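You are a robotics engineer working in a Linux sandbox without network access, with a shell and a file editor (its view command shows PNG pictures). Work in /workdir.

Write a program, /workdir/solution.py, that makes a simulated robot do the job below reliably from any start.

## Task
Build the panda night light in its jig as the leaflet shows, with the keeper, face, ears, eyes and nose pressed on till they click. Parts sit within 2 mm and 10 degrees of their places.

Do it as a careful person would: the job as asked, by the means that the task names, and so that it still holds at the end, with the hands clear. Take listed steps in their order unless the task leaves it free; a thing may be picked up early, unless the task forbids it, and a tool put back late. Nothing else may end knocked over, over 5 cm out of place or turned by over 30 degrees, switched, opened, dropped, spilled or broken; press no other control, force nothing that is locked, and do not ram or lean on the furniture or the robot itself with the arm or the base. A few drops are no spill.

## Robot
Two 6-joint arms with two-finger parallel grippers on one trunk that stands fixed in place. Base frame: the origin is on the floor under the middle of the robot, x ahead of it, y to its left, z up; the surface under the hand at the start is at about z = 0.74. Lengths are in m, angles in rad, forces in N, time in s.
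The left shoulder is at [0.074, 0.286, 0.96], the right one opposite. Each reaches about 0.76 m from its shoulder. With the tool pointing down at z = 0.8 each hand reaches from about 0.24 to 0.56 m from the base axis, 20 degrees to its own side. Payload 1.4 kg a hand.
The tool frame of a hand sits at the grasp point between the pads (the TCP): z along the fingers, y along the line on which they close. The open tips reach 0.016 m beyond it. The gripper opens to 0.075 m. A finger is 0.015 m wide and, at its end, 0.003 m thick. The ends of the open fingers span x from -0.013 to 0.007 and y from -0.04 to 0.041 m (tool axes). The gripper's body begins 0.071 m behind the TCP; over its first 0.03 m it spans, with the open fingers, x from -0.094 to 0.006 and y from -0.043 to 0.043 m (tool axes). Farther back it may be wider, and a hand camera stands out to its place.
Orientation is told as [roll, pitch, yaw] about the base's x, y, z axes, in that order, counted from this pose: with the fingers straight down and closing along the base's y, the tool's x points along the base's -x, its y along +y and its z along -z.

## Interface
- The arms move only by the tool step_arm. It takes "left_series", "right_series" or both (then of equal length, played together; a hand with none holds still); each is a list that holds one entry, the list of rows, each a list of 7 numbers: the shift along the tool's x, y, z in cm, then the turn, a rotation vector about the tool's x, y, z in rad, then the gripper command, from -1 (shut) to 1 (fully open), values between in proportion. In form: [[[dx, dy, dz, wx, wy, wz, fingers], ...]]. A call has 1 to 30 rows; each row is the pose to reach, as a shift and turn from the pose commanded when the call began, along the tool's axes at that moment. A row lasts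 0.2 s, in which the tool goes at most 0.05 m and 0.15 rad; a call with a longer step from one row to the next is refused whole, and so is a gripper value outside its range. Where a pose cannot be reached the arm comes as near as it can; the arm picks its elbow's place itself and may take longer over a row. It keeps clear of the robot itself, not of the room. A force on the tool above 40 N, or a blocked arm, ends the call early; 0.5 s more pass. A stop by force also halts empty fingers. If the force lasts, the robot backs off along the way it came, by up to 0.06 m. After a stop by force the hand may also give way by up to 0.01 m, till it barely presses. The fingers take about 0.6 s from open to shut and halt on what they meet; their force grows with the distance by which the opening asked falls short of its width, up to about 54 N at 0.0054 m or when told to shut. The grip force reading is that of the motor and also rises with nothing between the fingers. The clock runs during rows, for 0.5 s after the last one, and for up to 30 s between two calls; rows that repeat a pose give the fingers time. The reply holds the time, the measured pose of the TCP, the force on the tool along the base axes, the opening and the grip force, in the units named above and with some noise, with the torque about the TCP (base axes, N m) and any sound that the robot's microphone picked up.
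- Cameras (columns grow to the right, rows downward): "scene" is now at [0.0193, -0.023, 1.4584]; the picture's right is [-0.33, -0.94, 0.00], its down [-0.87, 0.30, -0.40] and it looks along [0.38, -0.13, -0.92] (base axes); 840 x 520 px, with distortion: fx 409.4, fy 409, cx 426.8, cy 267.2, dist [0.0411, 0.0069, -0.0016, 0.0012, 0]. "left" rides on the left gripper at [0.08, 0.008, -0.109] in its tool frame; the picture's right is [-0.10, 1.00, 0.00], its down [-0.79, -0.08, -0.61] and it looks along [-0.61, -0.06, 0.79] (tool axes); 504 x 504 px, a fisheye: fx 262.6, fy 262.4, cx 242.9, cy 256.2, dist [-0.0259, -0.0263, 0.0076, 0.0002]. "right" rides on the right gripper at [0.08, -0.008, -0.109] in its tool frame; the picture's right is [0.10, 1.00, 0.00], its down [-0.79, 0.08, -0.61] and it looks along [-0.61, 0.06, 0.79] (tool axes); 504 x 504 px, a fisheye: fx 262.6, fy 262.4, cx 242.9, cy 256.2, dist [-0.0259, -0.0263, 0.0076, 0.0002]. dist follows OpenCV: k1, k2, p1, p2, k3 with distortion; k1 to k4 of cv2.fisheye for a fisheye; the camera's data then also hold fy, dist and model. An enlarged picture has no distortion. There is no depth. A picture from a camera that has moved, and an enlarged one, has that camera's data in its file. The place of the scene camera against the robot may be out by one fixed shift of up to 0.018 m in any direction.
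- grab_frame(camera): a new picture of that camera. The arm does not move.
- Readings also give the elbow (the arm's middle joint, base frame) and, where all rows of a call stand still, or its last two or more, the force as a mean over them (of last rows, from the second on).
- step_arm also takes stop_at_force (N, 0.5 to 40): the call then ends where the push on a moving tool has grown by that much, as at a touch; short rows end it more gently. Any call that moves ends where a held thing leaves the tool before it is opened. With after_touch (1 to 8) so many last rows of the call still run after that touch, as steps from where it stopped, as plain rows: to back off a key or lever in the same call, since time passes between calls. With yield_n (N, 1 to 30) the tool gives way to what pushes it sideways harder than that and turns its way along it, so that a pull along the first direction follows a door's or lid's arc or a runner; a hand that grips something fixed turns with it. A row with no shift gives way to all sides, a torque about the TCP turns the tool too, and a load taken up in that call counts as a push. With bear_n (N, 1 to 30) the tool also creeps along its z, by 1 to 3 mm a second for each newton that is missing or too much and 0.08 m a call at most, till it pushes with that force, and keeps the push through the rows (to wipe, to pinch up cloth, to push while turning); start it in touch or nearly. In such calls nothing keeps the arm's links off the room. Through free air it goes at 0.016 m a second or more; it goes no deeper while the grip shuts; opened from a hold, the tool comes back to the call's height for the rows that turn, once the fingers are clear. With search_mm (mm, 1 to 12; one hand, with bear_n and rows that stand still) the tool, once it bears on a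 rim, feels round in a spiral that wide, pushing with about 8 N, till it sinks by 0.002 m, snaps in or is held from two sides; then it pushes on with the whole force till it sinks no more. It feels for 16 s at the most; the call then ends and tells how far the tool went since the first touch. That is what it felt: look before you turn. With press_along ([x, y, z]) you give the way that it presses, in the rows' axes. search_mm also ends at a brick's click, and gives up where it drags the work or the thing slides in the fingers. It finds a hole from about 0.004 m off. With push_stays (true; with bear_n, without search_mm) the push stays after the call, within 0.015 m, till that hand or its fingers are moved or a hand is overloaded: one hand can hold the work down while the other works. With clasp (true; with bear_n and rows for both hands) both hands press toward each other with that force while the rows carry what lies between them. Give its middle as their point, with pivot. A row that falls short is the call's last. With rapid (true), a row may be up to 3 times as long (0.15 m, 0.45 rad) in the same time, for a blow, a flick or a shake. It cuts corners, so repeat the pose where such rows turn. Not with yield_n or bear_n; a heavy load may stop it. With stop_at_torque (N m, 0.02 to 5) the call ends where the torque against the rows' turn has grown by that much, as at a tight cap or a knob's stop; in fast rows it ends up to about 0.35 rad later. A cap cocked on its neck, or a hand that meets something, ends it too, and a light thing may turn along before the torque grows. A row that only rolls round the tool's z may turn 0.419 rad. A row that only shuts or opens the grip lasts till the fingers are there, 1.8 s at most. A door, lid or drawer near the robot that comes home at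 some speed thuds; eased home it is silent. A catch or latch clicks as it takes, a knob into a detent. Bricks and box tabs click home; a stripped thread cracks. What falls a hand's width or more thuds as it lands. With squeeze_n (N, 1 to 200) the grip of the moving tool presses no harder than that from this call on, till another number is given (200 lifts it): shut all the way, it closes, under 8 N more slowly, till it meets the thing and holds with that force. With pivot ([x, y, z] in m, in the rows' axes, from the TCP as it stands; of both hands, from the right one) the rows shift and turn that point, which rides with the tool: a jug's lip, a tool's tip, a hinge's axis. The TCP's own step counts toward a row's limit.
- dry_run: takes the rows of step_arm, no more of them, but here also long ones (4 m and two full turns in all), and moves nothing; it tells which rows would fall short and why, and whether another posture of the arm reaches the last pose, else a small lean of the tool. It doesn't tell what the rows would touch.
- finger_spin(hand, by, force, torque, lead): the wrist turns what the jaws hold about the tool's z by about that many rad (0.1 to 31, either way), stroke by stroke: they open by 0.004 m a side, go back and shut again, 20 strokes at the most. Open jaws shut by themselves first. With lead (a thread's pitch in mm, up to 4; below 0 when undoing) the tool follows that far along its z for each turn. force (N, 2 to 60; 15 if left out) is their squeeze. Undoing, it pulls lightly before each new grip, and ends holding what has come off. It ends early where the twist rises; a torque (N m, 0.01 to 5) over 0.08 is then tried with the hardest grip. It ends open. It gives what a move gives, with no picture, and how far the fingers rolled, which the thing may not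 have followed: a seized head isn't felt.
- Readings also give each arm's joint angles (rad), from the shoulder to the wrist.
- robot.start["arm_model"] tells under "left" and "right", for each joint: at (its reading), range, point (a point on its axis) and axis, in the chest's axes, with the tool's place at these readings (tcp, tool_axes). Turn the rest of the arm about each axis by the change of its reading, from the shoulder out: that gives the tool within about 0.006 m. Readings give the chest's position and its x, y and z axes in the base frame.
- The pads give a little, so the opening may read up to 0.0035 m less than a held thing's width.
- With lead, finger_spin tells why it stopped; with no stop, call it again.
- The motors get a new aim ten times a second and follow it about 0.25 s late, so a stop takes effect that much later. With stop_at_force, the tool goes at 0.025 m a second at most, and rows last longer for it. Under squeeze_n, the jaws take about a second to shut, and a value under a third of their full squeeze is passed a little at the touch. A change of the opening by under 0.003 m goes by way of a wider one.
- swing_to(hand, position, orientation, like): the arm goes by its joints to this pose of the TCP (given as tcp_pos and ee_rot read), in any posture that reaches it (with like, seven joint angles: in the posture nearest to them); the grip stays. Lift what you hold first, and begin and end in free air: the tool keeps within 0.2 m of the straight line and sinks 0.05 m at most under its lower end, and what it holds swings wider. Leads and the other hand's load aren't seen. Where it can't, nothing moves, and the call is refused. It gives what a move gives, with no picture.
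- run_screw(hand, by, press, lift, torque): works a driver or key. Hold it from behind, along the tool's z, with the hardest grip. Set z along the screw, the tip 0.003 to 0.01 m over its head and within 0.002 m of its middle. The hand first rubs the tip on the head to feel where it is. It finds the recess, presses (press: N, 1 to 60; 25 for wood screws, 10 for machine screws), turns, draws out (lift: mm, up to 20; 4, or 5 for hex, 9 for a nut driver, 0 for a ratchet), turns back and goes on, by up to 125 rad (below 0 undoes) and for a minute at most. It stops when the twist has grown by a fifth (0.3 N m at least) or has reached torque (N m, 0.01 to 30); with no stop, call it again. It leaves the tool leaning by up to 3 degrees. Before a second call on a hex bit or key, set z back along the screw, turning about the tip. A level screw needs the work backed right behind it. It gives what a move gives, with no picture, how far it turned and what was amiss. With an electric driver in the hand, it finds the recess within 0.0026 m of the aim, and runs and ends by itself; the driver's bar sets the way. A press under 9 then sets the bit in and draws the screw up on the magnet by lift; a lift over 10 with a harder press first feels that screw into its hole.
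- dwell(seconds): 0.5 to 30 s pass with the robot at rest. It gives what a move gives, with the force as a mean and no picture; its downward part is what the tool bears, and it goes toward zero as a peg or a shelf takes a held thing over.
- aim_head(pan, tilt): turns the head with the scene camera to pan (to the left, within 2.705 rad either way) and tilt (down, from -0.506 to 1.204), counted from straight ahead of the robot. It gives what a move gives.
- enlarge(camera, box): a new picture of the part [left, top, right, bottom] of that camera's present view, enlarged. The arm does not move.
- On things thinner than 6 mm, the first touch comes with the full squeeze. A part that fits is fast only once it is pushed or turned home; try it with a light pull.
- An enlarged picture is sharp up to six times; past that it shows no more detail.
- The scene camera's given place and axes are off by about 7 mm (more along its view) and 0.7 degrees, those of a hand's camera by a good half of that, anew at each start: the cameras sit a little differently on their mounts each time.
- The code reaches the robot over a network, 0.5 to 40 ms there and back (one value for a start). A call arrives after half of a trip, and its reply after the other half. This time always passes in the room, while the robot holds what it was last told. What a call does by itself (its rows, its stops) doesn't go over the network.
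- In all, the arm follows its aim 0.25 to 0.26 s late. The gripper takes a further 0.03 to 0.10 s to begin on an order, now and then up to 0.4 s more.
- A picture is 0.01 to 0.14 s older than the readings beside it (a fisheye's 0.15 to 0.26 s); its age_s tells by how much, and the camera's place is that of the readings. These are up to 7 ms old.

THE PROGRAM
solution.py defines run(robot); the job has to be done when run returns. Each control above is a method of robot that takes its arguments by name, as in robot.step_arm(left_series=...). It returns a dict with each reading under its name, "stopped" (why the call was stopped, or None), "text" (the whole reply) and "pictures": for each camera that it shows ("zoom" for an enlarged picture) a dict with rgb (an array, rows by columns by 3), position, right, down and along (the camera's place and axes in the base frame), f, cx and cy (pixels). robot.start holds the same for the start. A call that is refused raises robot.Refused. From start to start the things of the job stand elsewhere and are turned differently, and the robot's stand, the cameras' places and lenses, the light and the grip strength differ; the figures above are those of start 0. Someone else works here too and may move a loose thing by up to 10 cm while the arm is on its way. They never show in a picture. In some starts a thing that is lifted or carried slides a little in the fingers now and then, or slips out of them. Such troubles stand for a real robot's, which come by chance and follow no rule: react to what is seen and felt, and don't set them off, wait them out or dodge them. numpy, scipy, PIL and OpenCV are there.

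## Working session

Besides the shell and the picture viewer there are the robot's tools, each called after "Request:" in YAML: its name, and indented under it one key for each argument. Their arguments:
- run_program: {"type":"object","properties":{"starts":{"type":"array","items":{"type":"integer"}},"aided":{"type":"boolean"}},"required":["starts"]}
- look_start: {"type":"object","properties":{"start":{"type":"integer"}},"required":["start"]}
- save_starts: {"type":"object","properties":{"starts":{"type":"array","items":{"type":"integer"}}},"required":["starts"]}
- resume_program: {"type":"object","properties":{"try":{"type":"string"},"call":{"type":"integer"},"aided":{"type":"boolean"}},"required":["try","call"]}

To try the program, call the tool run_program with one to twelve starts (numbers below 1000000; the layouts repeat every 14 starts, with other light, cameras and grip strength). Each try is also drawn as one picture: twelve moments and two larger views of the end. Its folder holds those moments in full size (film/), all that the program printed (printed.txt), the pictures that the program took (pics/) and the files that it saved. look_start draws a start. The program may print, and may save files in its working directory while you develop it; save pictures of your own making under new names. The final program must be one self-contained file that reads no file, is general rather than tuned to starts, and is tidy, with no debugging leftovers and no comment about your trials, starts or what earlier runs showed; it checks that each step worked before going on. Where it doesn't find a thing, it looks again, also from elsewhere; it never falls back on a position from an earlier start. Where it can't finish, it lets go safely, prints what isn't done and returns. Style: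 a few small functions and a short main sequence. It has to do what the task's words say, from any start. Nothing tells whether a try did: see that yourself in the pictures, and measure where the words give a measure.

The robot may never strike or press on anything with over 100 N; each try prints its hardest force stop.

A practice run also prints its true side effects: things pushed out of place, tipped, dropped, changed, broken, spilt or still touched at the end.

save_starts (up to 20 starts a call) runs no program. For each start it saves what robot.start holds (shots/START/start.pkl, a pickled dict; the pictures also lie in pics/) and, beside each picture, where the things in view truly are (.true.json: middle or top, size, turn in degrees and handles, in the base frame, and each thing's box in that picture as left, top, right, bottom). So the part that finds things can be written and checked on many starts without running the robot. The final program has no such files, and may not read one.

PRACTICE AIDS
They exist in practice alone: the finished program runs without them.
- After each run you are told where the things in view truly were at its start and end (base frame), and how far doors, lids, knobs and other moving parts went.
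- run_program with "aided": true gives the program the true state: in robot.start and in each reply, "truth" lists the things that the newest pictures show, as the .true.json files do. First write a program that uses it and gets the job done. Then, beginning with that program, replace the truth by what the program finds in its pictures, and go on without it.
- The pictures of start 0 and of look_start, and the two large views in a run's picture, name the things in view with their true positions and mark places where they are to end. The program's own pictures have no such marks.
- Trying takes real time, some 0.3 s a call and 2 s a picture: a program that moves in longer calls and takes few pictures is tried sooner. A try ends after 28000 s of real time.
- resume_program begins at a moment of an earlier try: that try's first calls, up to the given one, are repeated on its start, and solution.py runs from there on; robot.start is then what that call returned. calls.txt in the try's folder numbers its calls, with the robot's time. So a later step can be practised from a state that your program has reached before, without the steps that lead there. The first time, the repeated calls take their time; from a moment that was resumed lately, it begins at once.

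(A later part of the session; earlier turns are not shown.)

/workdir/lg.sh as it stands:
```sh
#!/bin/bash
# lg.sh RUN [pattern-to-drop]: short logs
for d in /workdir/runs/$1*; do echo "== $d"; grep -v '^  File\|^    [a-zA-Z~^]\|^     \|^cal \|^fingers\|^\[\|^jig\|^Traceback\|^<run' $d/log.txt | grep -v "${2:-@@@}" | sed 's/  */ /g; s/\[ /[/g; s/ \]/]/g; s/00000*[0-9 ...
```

Request:
run_program:
  starts: [43,48,52,53]
  aided: true

```text
start 43: the program ran to its end; ended at 999 s after 278 calls; force stops 0; side effects: none; picture: runs/037_start43/film.png
truly, at the start (base frame, m): green circuit board middle [0.365, 0.125, 0.766], turned -90.0 degrees; flat mains blade middle [0.445, 0.129, 0.766], turned -90.0 degrees; flat mains blade middle [0.445, 0.091, 0.766], turned -90.0 degrees; orange pin keeper middle [0.516, 0.048, 0.748], turned 101.0 degrees; white panda face middle [0.461, -0.187, 0.76], turned 165.0 degrees; black panda ear middle [0.312, -0.189, 0.761], turned -39.0 degrees; black panda ear middle [0.379, -0.14, 0.763], turned -80.0 degrees; panda eye middle [0.48, 0.134, 0.759], turned -35.0 degrees; panda eye middle [0.51, -0.053, 0.747], turned 32.0 degrees; pink panda nose middle [0.277, 0.009, 0.747], turned -59.0 degrees; round white bulb middle [0.357, 0.295, 0.791], turned -90.0 degrees; pink outlet face middle [0.39, -0.315, 0.758], turned -90.0 degrees; pink outlet face middle [0.327, -0.38, 0.758], turned -90.0 degrees; night light back shell middle [0.441, -0.005, 0.783], turned -90.0 degrees; pink outlet face middle [0.39, -0.38, 0.758], turned -90.0 degrees; brass contact strip middle [0.45, -0.35, 0.761], turned -90.0 degrees
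truly, at the end (base frame, m): green circuit board middle [0.36, 0.117, 0.766], turned -82.0 degrees; flat mains blade middle [0.365, 0.026, 0.755], turned 57.0 degrees; flat mains blade middle [0.341, 0.0, 0.755], turned 150.0 degrees; orange pin keeper middle [0.516, 0.048, 0.748], turned 101.0 degrees; white panda face middle [0.461, -0.187, 0.76], turned 165.0 degrees; black panda ear middle [0.312, -0.189, 0.761], turned -39.0 degrees; black panda ear middle [0.378, -0.14, 0.763], turned -80.0 degrees; panda eye middle [0.48, 0.134, 0.759], turned -35.0 degrees; panda eye middle [0.51, -0.053, 0.747], turned 32.0 degrees; pink panda nose middle [0.277, 0.009, 0.747], turned -59.0 degrees; round white bulb middle [0.357, 0.295, 0.791], turned -90.0 degrees; pink outlet face middle [0.327, -0.38, 0.758], turned -90.0 degrees; black shade ring middle [0.36, 0.395, 0.758], turned -90.0 degrees; pink outlet face middle [0.39, -0.38, 0.758], turned -90.0 degrees; upper block shell middle [0.343, -0.555, 0.759], turned -90.0 degrees; pink outlet face middle [0.39, -0.315, 0.758], turned -90.0 degrees
not in: ['blade', 'blade']

start 48: the program ran to its end; ended at 2038 s after 708 calls; force stops 0; side effects: none; picture: runs/037_start48/film.png
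truly, at the start (base frame, m): green circuit board middle [0.365, 0.125, 0.766], turned -90.0 degrees; flat mains blade middle [0.445, 0.129, 0.766], turned -90.0 degrees; flat mains blade middle [0.445, 0.091, 0.766], turned -90.0 degrees; orange pin keeper middle [0.513, 0.041, 0.746], turned -99.0 degrees; white panda face middle [0.5, -0.157, 0.759], turned -108.0 degrees; black panda ear middle [0.353, -0.008, 0.761], turned 174.0 degrees; black panda ear middle [0.323, -0.274, 0.748], turned 97.0 degrees; panda eye middle [0.308, 0.063, 0.759], turned -157.0 degrees; panda eye middle [0.52, -0.078, 0.747], turned -24.0 degrees; pink panda nose middle [0.28, -0.166, 0.747], turned -61.0 degrees; black shade ring middle [0.36, 0.395, 0.758], turned -90.0 degrees; round white bulb middle [0.357, 0.295, 0.791], turned -90.0 degrees; pink outlet face middle [0.39, -0.315, 0.758], turned -90.0 degrees; night light back shell middle [0.441, -0.005, 0.783], turned -90.0 degrees; night light work board middle [0.4, -0.005, 0.759], turned -90.0 degrees; shaded lamp work board middle [0.425, 0.51, 0.757], turned -90.0 degrees
truly, at the end (base frame, m): green circuit board middle [0.436, -0.005, 0.793], turned 92.0 degrees; orange pin keeper middle [0.436, -0.005, 0.781], turned 93.0 degrees; white panda face middle [0.436, -0.005, 0.795], turned -85.0 degrees; black panda ear middle [0.468, 0.031, 0.789], turned -116.0 degrees; black panda ear middle [0.47, -0.038, 0.789], turned -58.0 degrees; panda eye middle [0.442, -0.019, 0.804], turned -12.0 degrees; panda eye middle [0.439, 0.01, 0.804], turned -138.0 degrees; pink panda nose middle [0.425, -0.006, 0.804], turned 69.0 degrees; pink outlet face middle [0.327, -0.38, 0.758], turned -90.0 degrees; round white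 bulb middle [0.357, 0.295, 0.791], turned -90.0 degrees; black shade ring middle [0.36, 0.395, 0.758], turned -90.0 degrees; pink outlet face middle [0.39, -0.38, 0.758], turned -90.0 degrees; upper block shell middle [0.343, -0.555, 0.759], turned -90.0 degrees; pink outlet face middle [0.39, -0.315, 0.758], turned -90.0 degrees; brass contact strip middle [0.45, -0.35, 0.761], turned -90.0 degrees; shaded lamp work board middle [0.425, 0.51, 0.757], turned -90.0 degrees
not in: []

start 52: the program ran to its end; ended at 2317 s after 769 calls; force stops 0; side effects: none; picture: runs/037_start52/film.png
truly, at the start (base frame, m): green circuit board middle [0.365, 0.125, 0.766], turned -90.0 degrees; orange pin keeper middle [0.491, -0.096, 0.758], turned 74.0 degrees; white panda face middle [0.328, 0.021, 0.76], turned 18.0 degrees; black panda ear middle [0.421, -0.185, 0.761], turned 11.0 degrees; black panda ear middle [0.352, -0.165, 0.76], turned 163.0 degrees; panda eye middle [0.499, 0.037, 0.758], turned -88.0 degrees; panda eye middle [0.279, -0.128, 0.747], turned -140.0 degrees; pink panda nose middle [0.51, -0.191, 0.747], turned -50.0 degrees; round white bulb middle [0.357, 0.295, 0.791], turned -90.0 degrees; night light back shell middle [0.441, -0.005, 0.783], turned -90.0 degrees; night light work board middle [0.4, -0.005, 0.759], turned -90.0 degrees; pink outlet face middle [0.39, -0.315, 0.758], turned -90.0 degrees; enamel lamp shade middle [0.475, 0.315, 0.763], turned -90.0 degrees; black shade ring middle [0.36, 0.395, 0.758], turned -90.0 degrees; pink outlet face middle [0.327, -0.38, 0.758], turned -90.0 degrees; brass contact strip middle [0.45, -0.35, 0.761], turned -90.0 degrees
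truly, at the end (base frame, m): green circuit board middle [0.436, -0.004, 0.793], turned 89.0 degrees; orange pin keeper middle [0.436, -0.004, 0.781], turned 88.0 degrees; white panda face middle [0.436, -0.004, 0.795], turned -91.0 degrees; black panda ear middle [0.47, 0.029, 0.789], turned -58.0 degrees; black panda ear middle [0.468, -0.04, 0.789], turned 95.0 degrees; panda eye middle [0.44, -0.02, 0.804], turned -110.0 degrees; panda eye middle [0.441, 0.01, 0.804], turned -124.0 degrees; pink panda nose middle [0.425, -0.004, 0.804], turned 100.0 degrees; round white bulb middle [0.357, 0.295, 0.791], turned -90.0 degrees; pink outlet face middle [0.327, -0.38, 0.758], turned -90.0 degrees; black shade ring middle [0.36, 0.395, 0.758], turned -90.0 degrees; pink outlet face middle [0.39, -0.38, 0.758], turned -90.0 degrees; upper block shell middle [0.343, -0.555, 0.759], turned -90.0 degrees; pink outlet face middle [0.39, -0.315, 0.758], turned -90.0 degrees; brass contact strip middle [0.45, -0.35, 0.761], turned -90.0 degrees; shaded lamp work board middle [0.425, 0.51, 0.757], turned -90.0 degrees
not in: []

start 53: the program ran to its end; ended at 1247 s after 421 calls; force stops 0; side effects: panda back was pushed out of place; picture: runs/037_start53/film.png
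truly, at the start (base frame, m): green circuit board middle [0.465, 0.175, 0.766], turned -90.0 degrees; flat mains blade middle [0.545, 0.179, 0.766], turned -90.0 degrees; orange pin keeper middle [0.373, 0.159, 0.746], turned 178.0 degrees; white panda face middle [0.555, -0.146, 0.76], turned 33.0 degrees; black panda ear middle [0.385, -0.034, 0.748], turned 21.0 degrees; black panda ear middle [0.515, 0.229, 0.761], turned 39.0 degrees; panda eye middle [0.593, 0.005, 0.759], turned -62.0 degrees; panda eye middle [0.382, -0.158, 0.747], turned 175.0 degrees; pink panda nose middle [0.546, -0.078, 0.759], turned 167.0 degrees; black shade ring middle [0.46, 0.445, 0.758], turned -90.0 degrees; round white bulb middle [0.457, 0.345, 0.791], turned -90.0 degrees; pink outlet face middle [0.49, -0.265, 0.758], turned -90.0 degrees; pink outlet face middle [0.427, -0.33, 0.758], turned -90.0 degrees; night light work board middle [0.5, 0.045, 0.759], turned -90.0 degrees; night light back shell middle [0.541, 0.045, 0.783], turned -90.0 degrees; pink outlet face middle [0.49, -0.33, 0.758], turned -90.0 degrees
truly, at the end (base frame, m): green circuit board middle [0.561, 0.084, 0.805], turned -56.0 degrees; orange pin keeper middle [0.556, 0.081, 0.794], turned -56.0 degrees; white panda face middle [0.562, 0.084, 0.806], turned -56.0 degrees; black panda ear middle [0.565, 0.128, 0.786], turned 74.0 degrees; black panda ear middle [0.604, 0.071, 0.786], turned 48.0 degrees; panda eye middle [0.593, 0.005, 0.759], turned -62.0 degrees; panda eye middle [0.437, 0.093, 0.758], turned -80.0 degrees; pink panda nose middle [0.546, -0.078, 0.759], turned 167.0 degrees; round white bulb middle [0.457, 0.345, 0.791], turned -90.0 degrees; pink outlet face middle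 [0.427, -0.33, 0.758], turned -90.0 degrees; black shade ring middle [0.46, 0.445, 0.758], turned -90.0 degrees; upper block shell middle [0.443, -0.505, 0.759], turned -90.0 degrees; pink outlet face middle [0.49, -0.33, 0.758], turned -90.0 degrees; pink outlet face middle [0.49, -0.265, 0.758], turned -90.0 degrees; extension block work board middle [0.505, -0.505, 0.775], turned -90.0 degrees; brass contact strip middle [0.55, -0.3, 0.761], turned -90.0 degrees
not in: ['ear', 'eye']
```

```bash
cd /workdir && ls && wc -l src/*.py && cat l2.sh && ./l2.sh 037_start43 | cut -c1-220 | head -120
```

```text
a.txt
b.txt
build.sh
c1.py
c2.py
c3.py
c4.py
c5.py
cal.pkl
dev.py
dv.py
e1.py
e2.py
e3.py
e4.py
e5.py
ed.py
exp.py
kin.py
l2.sh
lg.sh
m.png
mont.py
old
p1.py
p2.pkl
p2.py
p3.py
parts.pkl
pfit.py
pics
plot.py
runs
shell_par.pkl
shots
solution.py
src
src_bak3
src_bak4
src_bak5
src_bak6
src_bak7
src_bak8
src_bak9
start0
t10.py
t11.py
t12.py
t13.py
t14.py
t15.py
t16.py
t17.py
t18.py
t19.py
t2.py
t20.py
t21.py
t22.py
t23.py
t24.py
t25.py
t26.py
t27.py
t28.py
t29.py
t30.py
t31.py
t32.py
t33.py
t34.py
t35.py
t36.py
t37.py
t38.py
t39.py
t40.py
t41.py
t5.py
t6.py
t7.py
t8.py
t9.py
tab.py
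tail.py
tb.py
vis.py
w1.py
   86 src/a_geo.py
  204 src/b_shape.py
  189 src/c_view.py
  233 src/d_arm.py
  187 src/e_bench.py
  196 src/f_plan.py
  463 src/g_job.py
    9 src/x_data.py
   24 src/x_exp.py
   41 src/x_run.py
    4 src/y_main.py
   24 src/z_dev.py
 1660 total
#!/bin/bash
# l2.sh RUN [drop]: one line per plan
./lg.sh $1 "${2:-^seen\|^  held\|^  gap\|^  sight}" | sed 's/ grip \[[^]]*\]//; s/^ pick \([0-9.]*\) \[\([^ ]* [^ ]* [^ ]*\)[^]]*\]/pick \1 [\2]/; s/^ sits \([0-9.]*\) \[\([^ ]* [^ ]* [^ ]*\)[^]]*\]/sits \1 [\2]/; s/\(press [0-9.]*\) z .*/\1/; s/text [0-9.]* heard: //; s/ shift \[0. 0. 0.\]//' | cut -c1-110 | tr '\n' ';' | sed 's/;PLAN/\nPLAN/g; s/lean //g; s/endtilt //g; s/; */;/g; s/;==/\n==/g'; echo
== /workdir/runs/037_start43;inspect blade 0.78 [2.68 137.47 -0.35] tilt 0
PLAN blade 3.1 left seat [14.98 15.] 0.0058 0 t 167.4;pick 0.79 [0.8 0.06 0.74] 0.0127;left [-0.29 0.23 -0.47];lost 0.25501522126820003 0.1848583123913215;TROUBLE the work is not to be seen in the jig;sits 0.0 [-1.73 -1.
PLAN blade 8.3 left seat [14.95 15.] 0.01 0 t 281.9;pick 0.83 [-6.32 0.17 -0.45] 0.026;left [0.49 -0.11 -0.78];press 8.0;PECK 0 depth 13.3 18.9;lost 0.2614783156472349 0.28057930740656883;TROUBLE the work is not to be se
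PLAN blade 44.4 left mat [0.26 0.26] 0.01 90 t 407.3;pick 1.05 [3. -1.46 0.14] 0.026;left [0.31 0.61 4.92];TROUBLE the part is not firmly between the fingers;inspect blade 1.04 [-92.51 15.87 -17.97] tilt 90
PLAN blade 44.8 left mat [7.54 7.5] 0.01 90 t 483.7;pick 1.1 [2.91 4.77 -0.5] 0.026;left [0.15 0.14 0.01];inspect blade 0.95 [-34.08 177.4 -16.37] tilt 90
PLAN blade 24.4 right seat [52.33 37.5] 0.01 0 t 158.8;pick 0.17 [2.45 -2.56 5.08] 0.0135;TROUBLE the blade is not where it was;GAVE UP the blade is not in;inspect blade 0.96 [-34.88 178.66 -16.98] tilt 90
PLAN blade 24.5 right seat [52.33 37.5] 0.01 0 t 635.1;pick 0.1 [2.38 -3.06 4.51] 0.0135;TROUBLE the blade is not where it was;sits 0.0 [-0.11 -3.41 1.03];inspect blade 0.96 [-34.22 177.57 -16.66] tilt 90
PLAN blade 31.3 right seat [52.33 37.5] 0.01 0 t 703.7;pick 0.05 [1.65 -5.49 0.56] 0.0135;TROUBLE the blade is not where it was;sits 0.0 [0.01 -3.23 0.99];inspect blade 0.96 [-34.8 178.67 -17.29] tilt 90
PLAN blade 34.8 left mat [7.62 7.5] 0.01 90 t 803.5;pick 1.12 [-1.78 -3.07 0.17] 0.015;left [0.19 -0.3 1.42];inspect blade 0.97 [-101.7 14.44 -17.05] tilt 90
PLAN blade 25.0 right seat [52.41 37.5] 0.01 0 t 783.0;pick 0.25 [-0.02 6.33 -4.52] 0.0135;TROUBLE the blade is not where it was;sits 0.0 [0.02 -3.34 1.13];inspect blade 0.98 [-103.23 13.16 -17.54] tilt 90
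PLAN blade 35.2 right mat [7.48 7.5] 0.01 90 t 924.4;pick 0.0 [8.36 3.09 -0.82] 0.015;TROUBLE the blade is not where it was;GAVE UP the blade is not in;
```

```bash
cd /workdir && cat src/a_geo.py src/b_shape.py
```

```text
"""Builds the panda night light: finds each part by camera, picks it up, turns it upright and seats it."""
import re
from collections import namedtuple
from contextlib import suppress

import cv2
import numpy as np
from numpy.linalg import inv, norm
from scipy.ndimage import gaussian_filter1d
from scipy.spatial import ConvexHull
from scipy.spatial.distance import cdist
from scipy.spatial.transform import Rotation

MM = 0.001
DEG = np.pi / 180
X, Y, Z = np.eye(3)
DOWN = np.diag([-1.0, 1.0, -1.0])


class Trouble(Exception):
    """A step did not work out; it may be tried again."""


class Stopped(Trouble):
    """An arm was stopped by what it met."""


# ---------------------------------------------------------------- poses

def unit(v):
    return v / norm(v, axis=-1, keepdims=True)


def rot(v):
    return Rotation.from_rotvec(v).as_matrix()


def rotvec(R):
    return Rotation.from_matrix(R).as_rotvec()


def pose(p=(0, 0, 0), R=np.eye(3)):
    """4 x 4 poses from places and rotations, one or many."""
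    p, R = np.asarray(p, float), np.asarray(R, float)
    T = np.zeros(np.broadcast_shapes(p.shape[:-1], R.shape[:-2]) + (4, 4))
    T[..., :3, :3], T[..., :3, 3], T[..., 3, 3] = R, p, 1
    return T


def spot(x, y, z):
    return pose(np.array([x, y, z]) * MM)


def turn(axis, angles):
    return pose(R=rot(np.multiply.outer(angles, axis)))


def carry(T, p):
    """Points moved by a pose."""
    shift = T[..., :3, 3]
    return p @ np.swapaxes(T[..., :3, :3], -1, -2) + (shift[..., None, :] if np.ndim(p) > 1 else shift)


def diff(A, B):
    """The shift and the turn that lead from pose B to pose A."""
    return np.r_[A[:3, 3] - B[:3, 3], rotvec(A[:3, :3] @ B[:3, :3].T)]


def nudge(T, d):
    return pose(T[:3, 3] + d[:3], rot(d[3:]) @ T[:3, :3])


def angle(a, b, axis):
    """The turn about the axis that leads from a to b."""
    along = (a * axis).sum(-1) * (b * axis).sum(-1)
    return np.arctan2((np.cross(a, b) * axis).sum(-1), (a * b).sum(-1) - along)


def grid(*ranges):
    return np.stack(np.meshgrid(*ranges, indexing="ij"), -1).reshape(-1, len(ranges))


def span(half, step):
    return np.arange(-int(half / step), int(half / step) + 1) * step


# ---------------------------------------------------------------- shapes (sizes in mm)

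def oval(a, b, z, x=0, y=0, power=2.0, n=48):
    t = (np.arange(n) + 0.5) * 2 * np.pi / n
    r = (abs(np.cos(t)) ** power + abs(np.sin(t)) ** power) ** (-1 / power)
    return np.c_[x + a * r * np.cos(t), y + b * r * np.sin(t), np.full(n, z)] * MM


def disc(r, z, x=0, y=0):
    return oval(r, r, z, x, y)


def rect(a, b, z, x=0, y=0):
    return (np.array([[a, b, 0], [-a, b, 0], [-a, -b, 0], [a, -b, 0]]) + [x, y, z]) * MM


def block(a, b, low, high, x=0, y=0):
    return np.r_[rect(a, b, low, x, y), rect(a, b, high, x, y)]


def lathe(*profile, x=0, y=0):
    return np.vstack([disc(r, z, x, y) for r, z in profile])


def egg(a, b, *profile):
    return np.vstack([oval(a - inset, b - inset, z, power=2.36, n=72) for inset, z in profile])


class Shape:
    """Convex solids and flat marks on them, with points sampled along all their edges."""

    def __init__(self, solids, marks=(), step=0.5 * MM, crease=72):
        self.corners, self.planes, edges = np.vstack(solids), [], []
        for points in solids:
            hull = ConvexHull(points)
            n = hull.equations[:, :3]
            self.planes.append(np.unique(hull.equations.round(7), axis=0))
            edges += [[points[ends[k - 1]], points[ends[k - 2]], n[f], n[g]]
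                      for f, ends in enumerate(hull.simplices) for k, g in enumerate(hull.neighbors[f])
                      if g > f and n[f] @ n[g] < 0.99999]
        for mark in marks:
            n = unit(np.cross(mark[1] - mark[0], mark[2] - mark[1]))
            edges += [[p, q, n, n] for p, q in zip(mark, np.roll(mark, 1, 0))]
        p, q, n1, n2 = np.array(edges).transpose(1, 0, 2)
        count = np.ceil(norm(q - p, axis=1) / step).astype(int)
        i = np.repeat(np.arange(len(p)), count)
        self.piece, self.n1, self.n2 = (q - p)[i] / count[i, None], n1[i], n2[i]
        self.points = p[i] + self.piece * np.concatenate([np.arange(k) + 0.5 for k in count])[:, None]
        bend = (self.n1 * self.n2).sum(1)
        self.marked = bend > 0.999999
        self.sharp = self.marked | (bend < np.cos(crease * DEG))
        self.buried = np.any([(self.points @ h[:, :3].T + h[:, 3]).max(1) < -0.05 * MM for h in self.planes], 0)
        self.middle = (self.corners.min(0) + self.corners.max(0)) / 2
        self.radius = norm(self.corners - self.middle, axis=1).max()

    def hides(self, eye, points):
        """Which of the points lie behind the solids, seen from the eye."""
        hidden = np.zeros(len(points), bool)
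        points = points + unit(eye - points) * 0.6 * MM
        for h in self.planes:
            a, b = points @ h[:, :3].T + h[:, 3], h[:, :3] @ eye + h[:, 3]
            t = a / (a - b + 1e-15)
            hidden |= np.where(a > 0, np.where(b > 0, 9, t), 0).max(1) < np.where((b > 0) & (a <= 0), t, 1).min(1)
        return hidden

    def outline(self, eye):
        """The edge points that show from the eye."""
        front1, front2 = (((eye - self.points) * n).sum(1) > 0 for n in (self.n1, self.n2))
        i = np.flatnonzero((front1 != front2) | self.sharp & front1)
        return i[self.marked[i] | ~(self.buried[i] | self.hides(eye, self.points[i]))]


def button(r, h, inset, bevel, rings=()):
    body, peg = lathe((r, 0), (r, h - bevel), (r - inset, h)), lathe((2.6, 0), (2.6, -5.2), (1.8, -6))
    return Shape([body, peg], [disc(ring, h) for ring in rings], crease=30)


def fingers(gap, sections):
    """Both fingers, from sections (z, front x, back x, thickness); each stretch is one solid."""
    rings = [[[front, 0, z], [front, thick, z], [back, 0, z]] for z, front, back, thick in sections]
    solids = [np.vstack(rings[:5])] + [np.vstack(pair) for pair in zip(rings[4:], rings[5:])]
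    return Shape([(s * MM + Y * gap / 2) * [1, side, 1] for s in solids for side in (1, -1)], crease=180)


FINGER = [(16, 4, -5, 2.3), (15, 5.4, -6.5, 2.4), (13, 5.7, -8.3, 2.8), (0, 6.5, -19, 4.7), (-12, 6.5, -27, 6.4),
          (-62, 7, -90, 25)]
BOTH = (1, -1)
SHELL_SOLIDS = [egg(30.1, 38.1, (2, 0), (0, 2), (0, 14.5))] + [
    np.r_[lathe((8, 7.6), (8, 14.4), x=33.3, y=34.5 * s), lathe((6, 7.6), (6, 14.4), x=19, y=23 * s)] for s in BOTH]
SHELL_MARKS = ([egg(27.15, 35.3, (0, 14.5))] + [disc(3.06, 14.4, 33.3, 34.5 * s) for s in BOTH]
               + [rect(3.38, 0.95, 2.8, y=6.35 * s) for s in BOTH])
SHELL = Shape(SHELL_SOLIDS, SHELL_MARKS)
JIG = Shape(SHELL_SOLIDS + [block(42, 52, -19.8, 0)] + [block(6, 17, 0, 6.2, x=36.4 * s) for s in BOTH]
            + [block(15, 6, 0, 6.2, y=44.35 * s) for s in BOTH], SHELL_MARKS, step=MM)
WALL = np.stack([egg(a, b, (0, z)) for a, b in ((30.1, 38.1), (27.15, 35.3)) for z in (0, 14.5)], 1)[::4]
HOLLOW_JIG = Shape([block(42, 52, -19.8, 0), egg(29, 37, (0, 0), (0, 2.8)), *SHELL_SOLIDS[1:],
                    *np.concatenate([WALL, np.roll(WALL, 1, 0)], 1)], step=20 * MM)
HOLDERS = Shape([block(11.4, 31.5, -20, -2.4, 10, 115), block(12, 75, -20, -13, -57, -135)], step=4 * MM)
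LEAFLET = Shape([carry(turn(Y, 30 * DEG), block(1, 210, 0, 308, x=1))], step=4 * MM, crease=180)
HAND = Shape([block(57, 70, -250, 22, x=-43)], step=100 * MM)
SHOULDERS = Shape([block(108, 450, -30, 6)], step=100 * MM)
BLADE = Shape([np.r_[block(5, 2.9, 0, 8.1), rect(4.3, 2.2, 8.8)], block(3.15, 0.75, -18.3, 0)])
KEEPER = Shape([block(8.3, 12.65, 0.2, 11.85)], [rect(5.4, 9.95, 0.2)[::-1]])
CIRCUIT = Shape([egg(21.9, 30, (0, 0), (0, 1.56)), lathe((6.56, 1.56), (6.56, 10.2), (5.4, 11.4))],
                [disc(2.5, 1.56, y=22 * s) for s in BOTH])
FACE_SEAT = spot(0, 0, 14.5)
FACE_SOLID = egg(30, 38, (0, 0), (0, 11.15), (1.3, 14.24), (3.33, 15.93))
FACE_MARKS = ([disc(2.8, 15.93, 5.05, 14.9 * s) for s in BOTH] + [disc(2.8, 15.93, -10.9)]
              + [disc(3.6, 16, -9.9, 23 * s) for s in BOTH])
FACE = Shape([FACE_SOLID], FACE_MARKS, step=MM)
HEAD = Shape([np.r_[SHELL_SOLIDS[0], carry(FACE_SEAT, FACE_SOLID)], *SHELL_SOLIDS[1:]],
             [*SHELL_MARKS[1:3], *(carry(FACE_SEAT, mark) for mark in FACE_MARKS)])
EAR = button(10.9, 10.9, 1.85, 2.25)
EYE = button(7.95, 7.9, 1.6, 2.1, rings=(3.48, 1.58))
NOSE = button(6, 7.9, 1.83, 1.8)
GRIP = [("hand", float, (4, 4)), ("width", float), ("hold", float)]


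def lowest(hands):
    """The height of the fingertips' lowest corner; one more point gives their sloping backs some room."""
    corners = [[x, 0, z] for z, *ends, _ in FINGER[:5] for x in ends] + [[-37, 0, -10]]
    return carry(hands, np.array(corners) * MM)[..., 2].min(-1)


def grips_on(band, azimuth, width, half, roll=0):
    """The ways to grip a part across a band of its height: the hand's pose, the width, and how much pad touches.
    Where the sides are round (half is 0), only a line touches; it must be well inside the pad."""
    pitch, x, z = grid(span(179, 7.5) * DEG, np.array([-4, -1, 2]) * MM, np.array([8, 10.5, 13, 15]) * MM).T
    middle = spot(0, 0, np.mean(band)) @ turn(Z, azimuth * DEG)
    hands = middle @ turn(X, roll * DEG) @ turn(Y, pitch) @ pose(R=DOWN) @ pose(-np.c_[x, 0 * x, z])
    steep = hands[(abs(pitch) < 50 * DEG) & (abs(pitch) > 20 * DEG) & ((z == z.min()) | (z == z.max()))]
    hands = np.r_[hands, pose(np.outer((band[0] + 0.8) * MM - lowest(steep), Z)) @ steep]
    patch = grid(np.linspace(-1, 1, 5) * (half or 2), (-width / 2, width / 2), np.linspace(-0.5, 0.5, 12) * np.ptp(band))
    px, _, pz = np.moveaxis(carry(inv(hands) @ middle, patch * MM), -1, 0) / MM
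    lines = ((pz < 15.5) & (px < 5) & (px > np.interp(pz, (0, 13, 16), (-19, -8, -5)))).reshape(-1, 5, 2, 12).mean(3)
    holds = (lines.mean(1) if half else lines.min(1)).min(1)
    return np.array([(hand, width * MM, hold) for hand, hold in zip(hands, holds) if hold > 0.3], GRIP)


class Kind:
    """A kind of part: its looks, the ways it can lie and be held, and how it goes in (mm, degrees, N).
    Let go in one of the `tipping` tilts, it falls into the rest of the given number.
    Only grips up to `widest` leave the fingers room at its seat; `skews` are rough grips, to get it out of a corner."""

    def __init__(self, name, shape, paint, area, sides, band, spins, rests, entry, push, snaps,
                 tipping=(), widest=75, skews=()):
        self.name, self.shape, self.paint, self.area = name, shape, paint, area
        self.entry, self.push, self.snaps, self.round = entry * MM, push, snaps, spins > 2
        self.spins = turn(Z, np.arange(spins) * 2 * np.pi / spins)
        self.tilts = pose(R=rot(np.array([*rests, *(tilt for tilt, _ in tipping)]) * DEG))
        self.rests = self.tilts[:len(rests)]
        self.ups = np.vstack([Z, *(self.rests[:, None] @ self.spins)[..., 2, :3]])
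        self.falls = np.array([*range(len(rests)), *(rest for _, rest in tipping)])
        self.grips, self.rough = (np.concatenate([grips_on(band, *side) for side in kind])
                                  for kind in (sides, [*sides, *skews]))
        self.seatable = (lowest(self.grips["hand"]) > (band[0] + 0.6) * MM) & (self.grips["width"] <= widest * MM)

    def slope(self, T):
        """How far a pose is tilted out of the nearest rest, and the pose in that rest."""
        up = T[:3, :3] @ self.ups[np.argmax(self.ups @ T[2, :3])]
        tilt, middle = np.arccos(min(up[2], 1)), pose(carry(T, self.shape.middle))
        return tilt, middle @ turn(unit(np.cross(up, Z) + 1e-12), tilt) @ inv(middle) @ T

    def lies(self):
        """Orientations to try on a picture: each rest, level or leaning, turned all round."""
        if self.round:
            tilts = [*self.rests[2:], *turn(Y, np.array([18, 55, 70, 125]) * DEG)]
            return [*self.rests[:2], *(turn(Z, a * DEG) @ R for R in tilts for a in range(0, 360, 24))]
        leans = [np.eye(4), *(turn(axis, 23 * DEG) for axis in (X, -X, Y, -Y))]
        rests = [np.eye(4), *(R for R in self.rests if R[2, 2] < 0.9)]
        return [turn(Z, a * DEG) @ lean @ R for R in rests for lean in leans for a in range(0, 360, 20)]


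def button_kind(name, shape, paint, area, r, side, tilts, push):
    """A round part on a peg; it rests upright, upside down, on its side and in the given tilts."""
    return Kind(name, shape, paint, area, [(0, 2 * r, 0)], (0, side), 24, [(0, a, 0) for a in (0, 180, 90, *tilts)],
                entry=6, push=push, snaps=True, tipping=[((0, 97.5, 0), 2)],
                skews=[(0, 2 * r + 1.5, 0, roll) for roll in (-20, 20)])


BLADES = Kind("blade", BLADE, "gold", 120, [(0, 5.8, 5), (90, 10, 3)], (0, 8), 2,
              [(90, 0, 0), (0, 90, 0)], entry=18.3, push=8, snaps=False)
KEEPERS = Kind("keeper", KEEPER, "orange", 520, [(0, 25.8, 8), (90, 17, 7)], (0, 11.8), 2,
               [(0, 0, 0), (0, 90, 0), (90, 0, 0), (180, 0, 0)], entry=8.8, push=10, snaps=True,
               tipping=[((0, 30, 0), 0), ((30, 0, 0), 0), ((0, 105, 0), 1)], widest=20,
               skews=[(90 + a, 22, 0) for a in (-22, 22)] + [(a, 29, 0) for a in (-22, 22)]
               + [(0, 28, 8, roll) for roll in (-20, 20)])
CIRCUITS = Kind("circuit board", CIRCUIT, "green", 2000, [(a, 13.1, 0) for a in range(0, 180, 15)], (4, 10.2), 2,
                [(0, 0, 0)], entry=5.3, push=7, snaps=False)
FACES = Kind("face", FACE, "white", 4000, [(90, 60, 0), (270, 60, 0)], (0, 11.2), 1,
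             [(0, 0, 0)], entry=5, push=10, snaps=True,
             skews=[(side + a, width, 0, roll) for side in (90, 270) for roll in (-10, 0, 10)
                    for a, width in ((-30, 66), (-15, 62), (0, 60), (15, 62), (30, 66))])
EARS = button_kind("ear", EAR, "black", 420, 11, 8.7, [33], push=0)
EYES = button_kind("eye", EYE, "black", 240, 8, 5.8, [44], push=6)
NOSES = button_kind("nose", NOSE, "pink", 160, 6, 6.1, [], push=6)

# The leaflet's steps, with each part's place in the jig's frame: x toward the ears, origin under the shell.
STEPS = [(BLADES, spot(0, 6.35, 2.8)), (BLADES, spot(0, -6.35, 2.8)), (KEEPERS, spot(0, 0, 2.8)),
         (CIRCUITS, spot(0, 0, 15.5)), (FACES, FACE_SEAT),
         (EARS, spot(33.3, 34.5, 14.4)), (EARS, spot(33.3, -34.5, 14.4)),
         (EYES, spot(5.05, 14.9, 30.4)), (EYES, spot(5.05, -14.9, 30.4)), (NOSES, spot(-10.9, 0, 30.4))]
```

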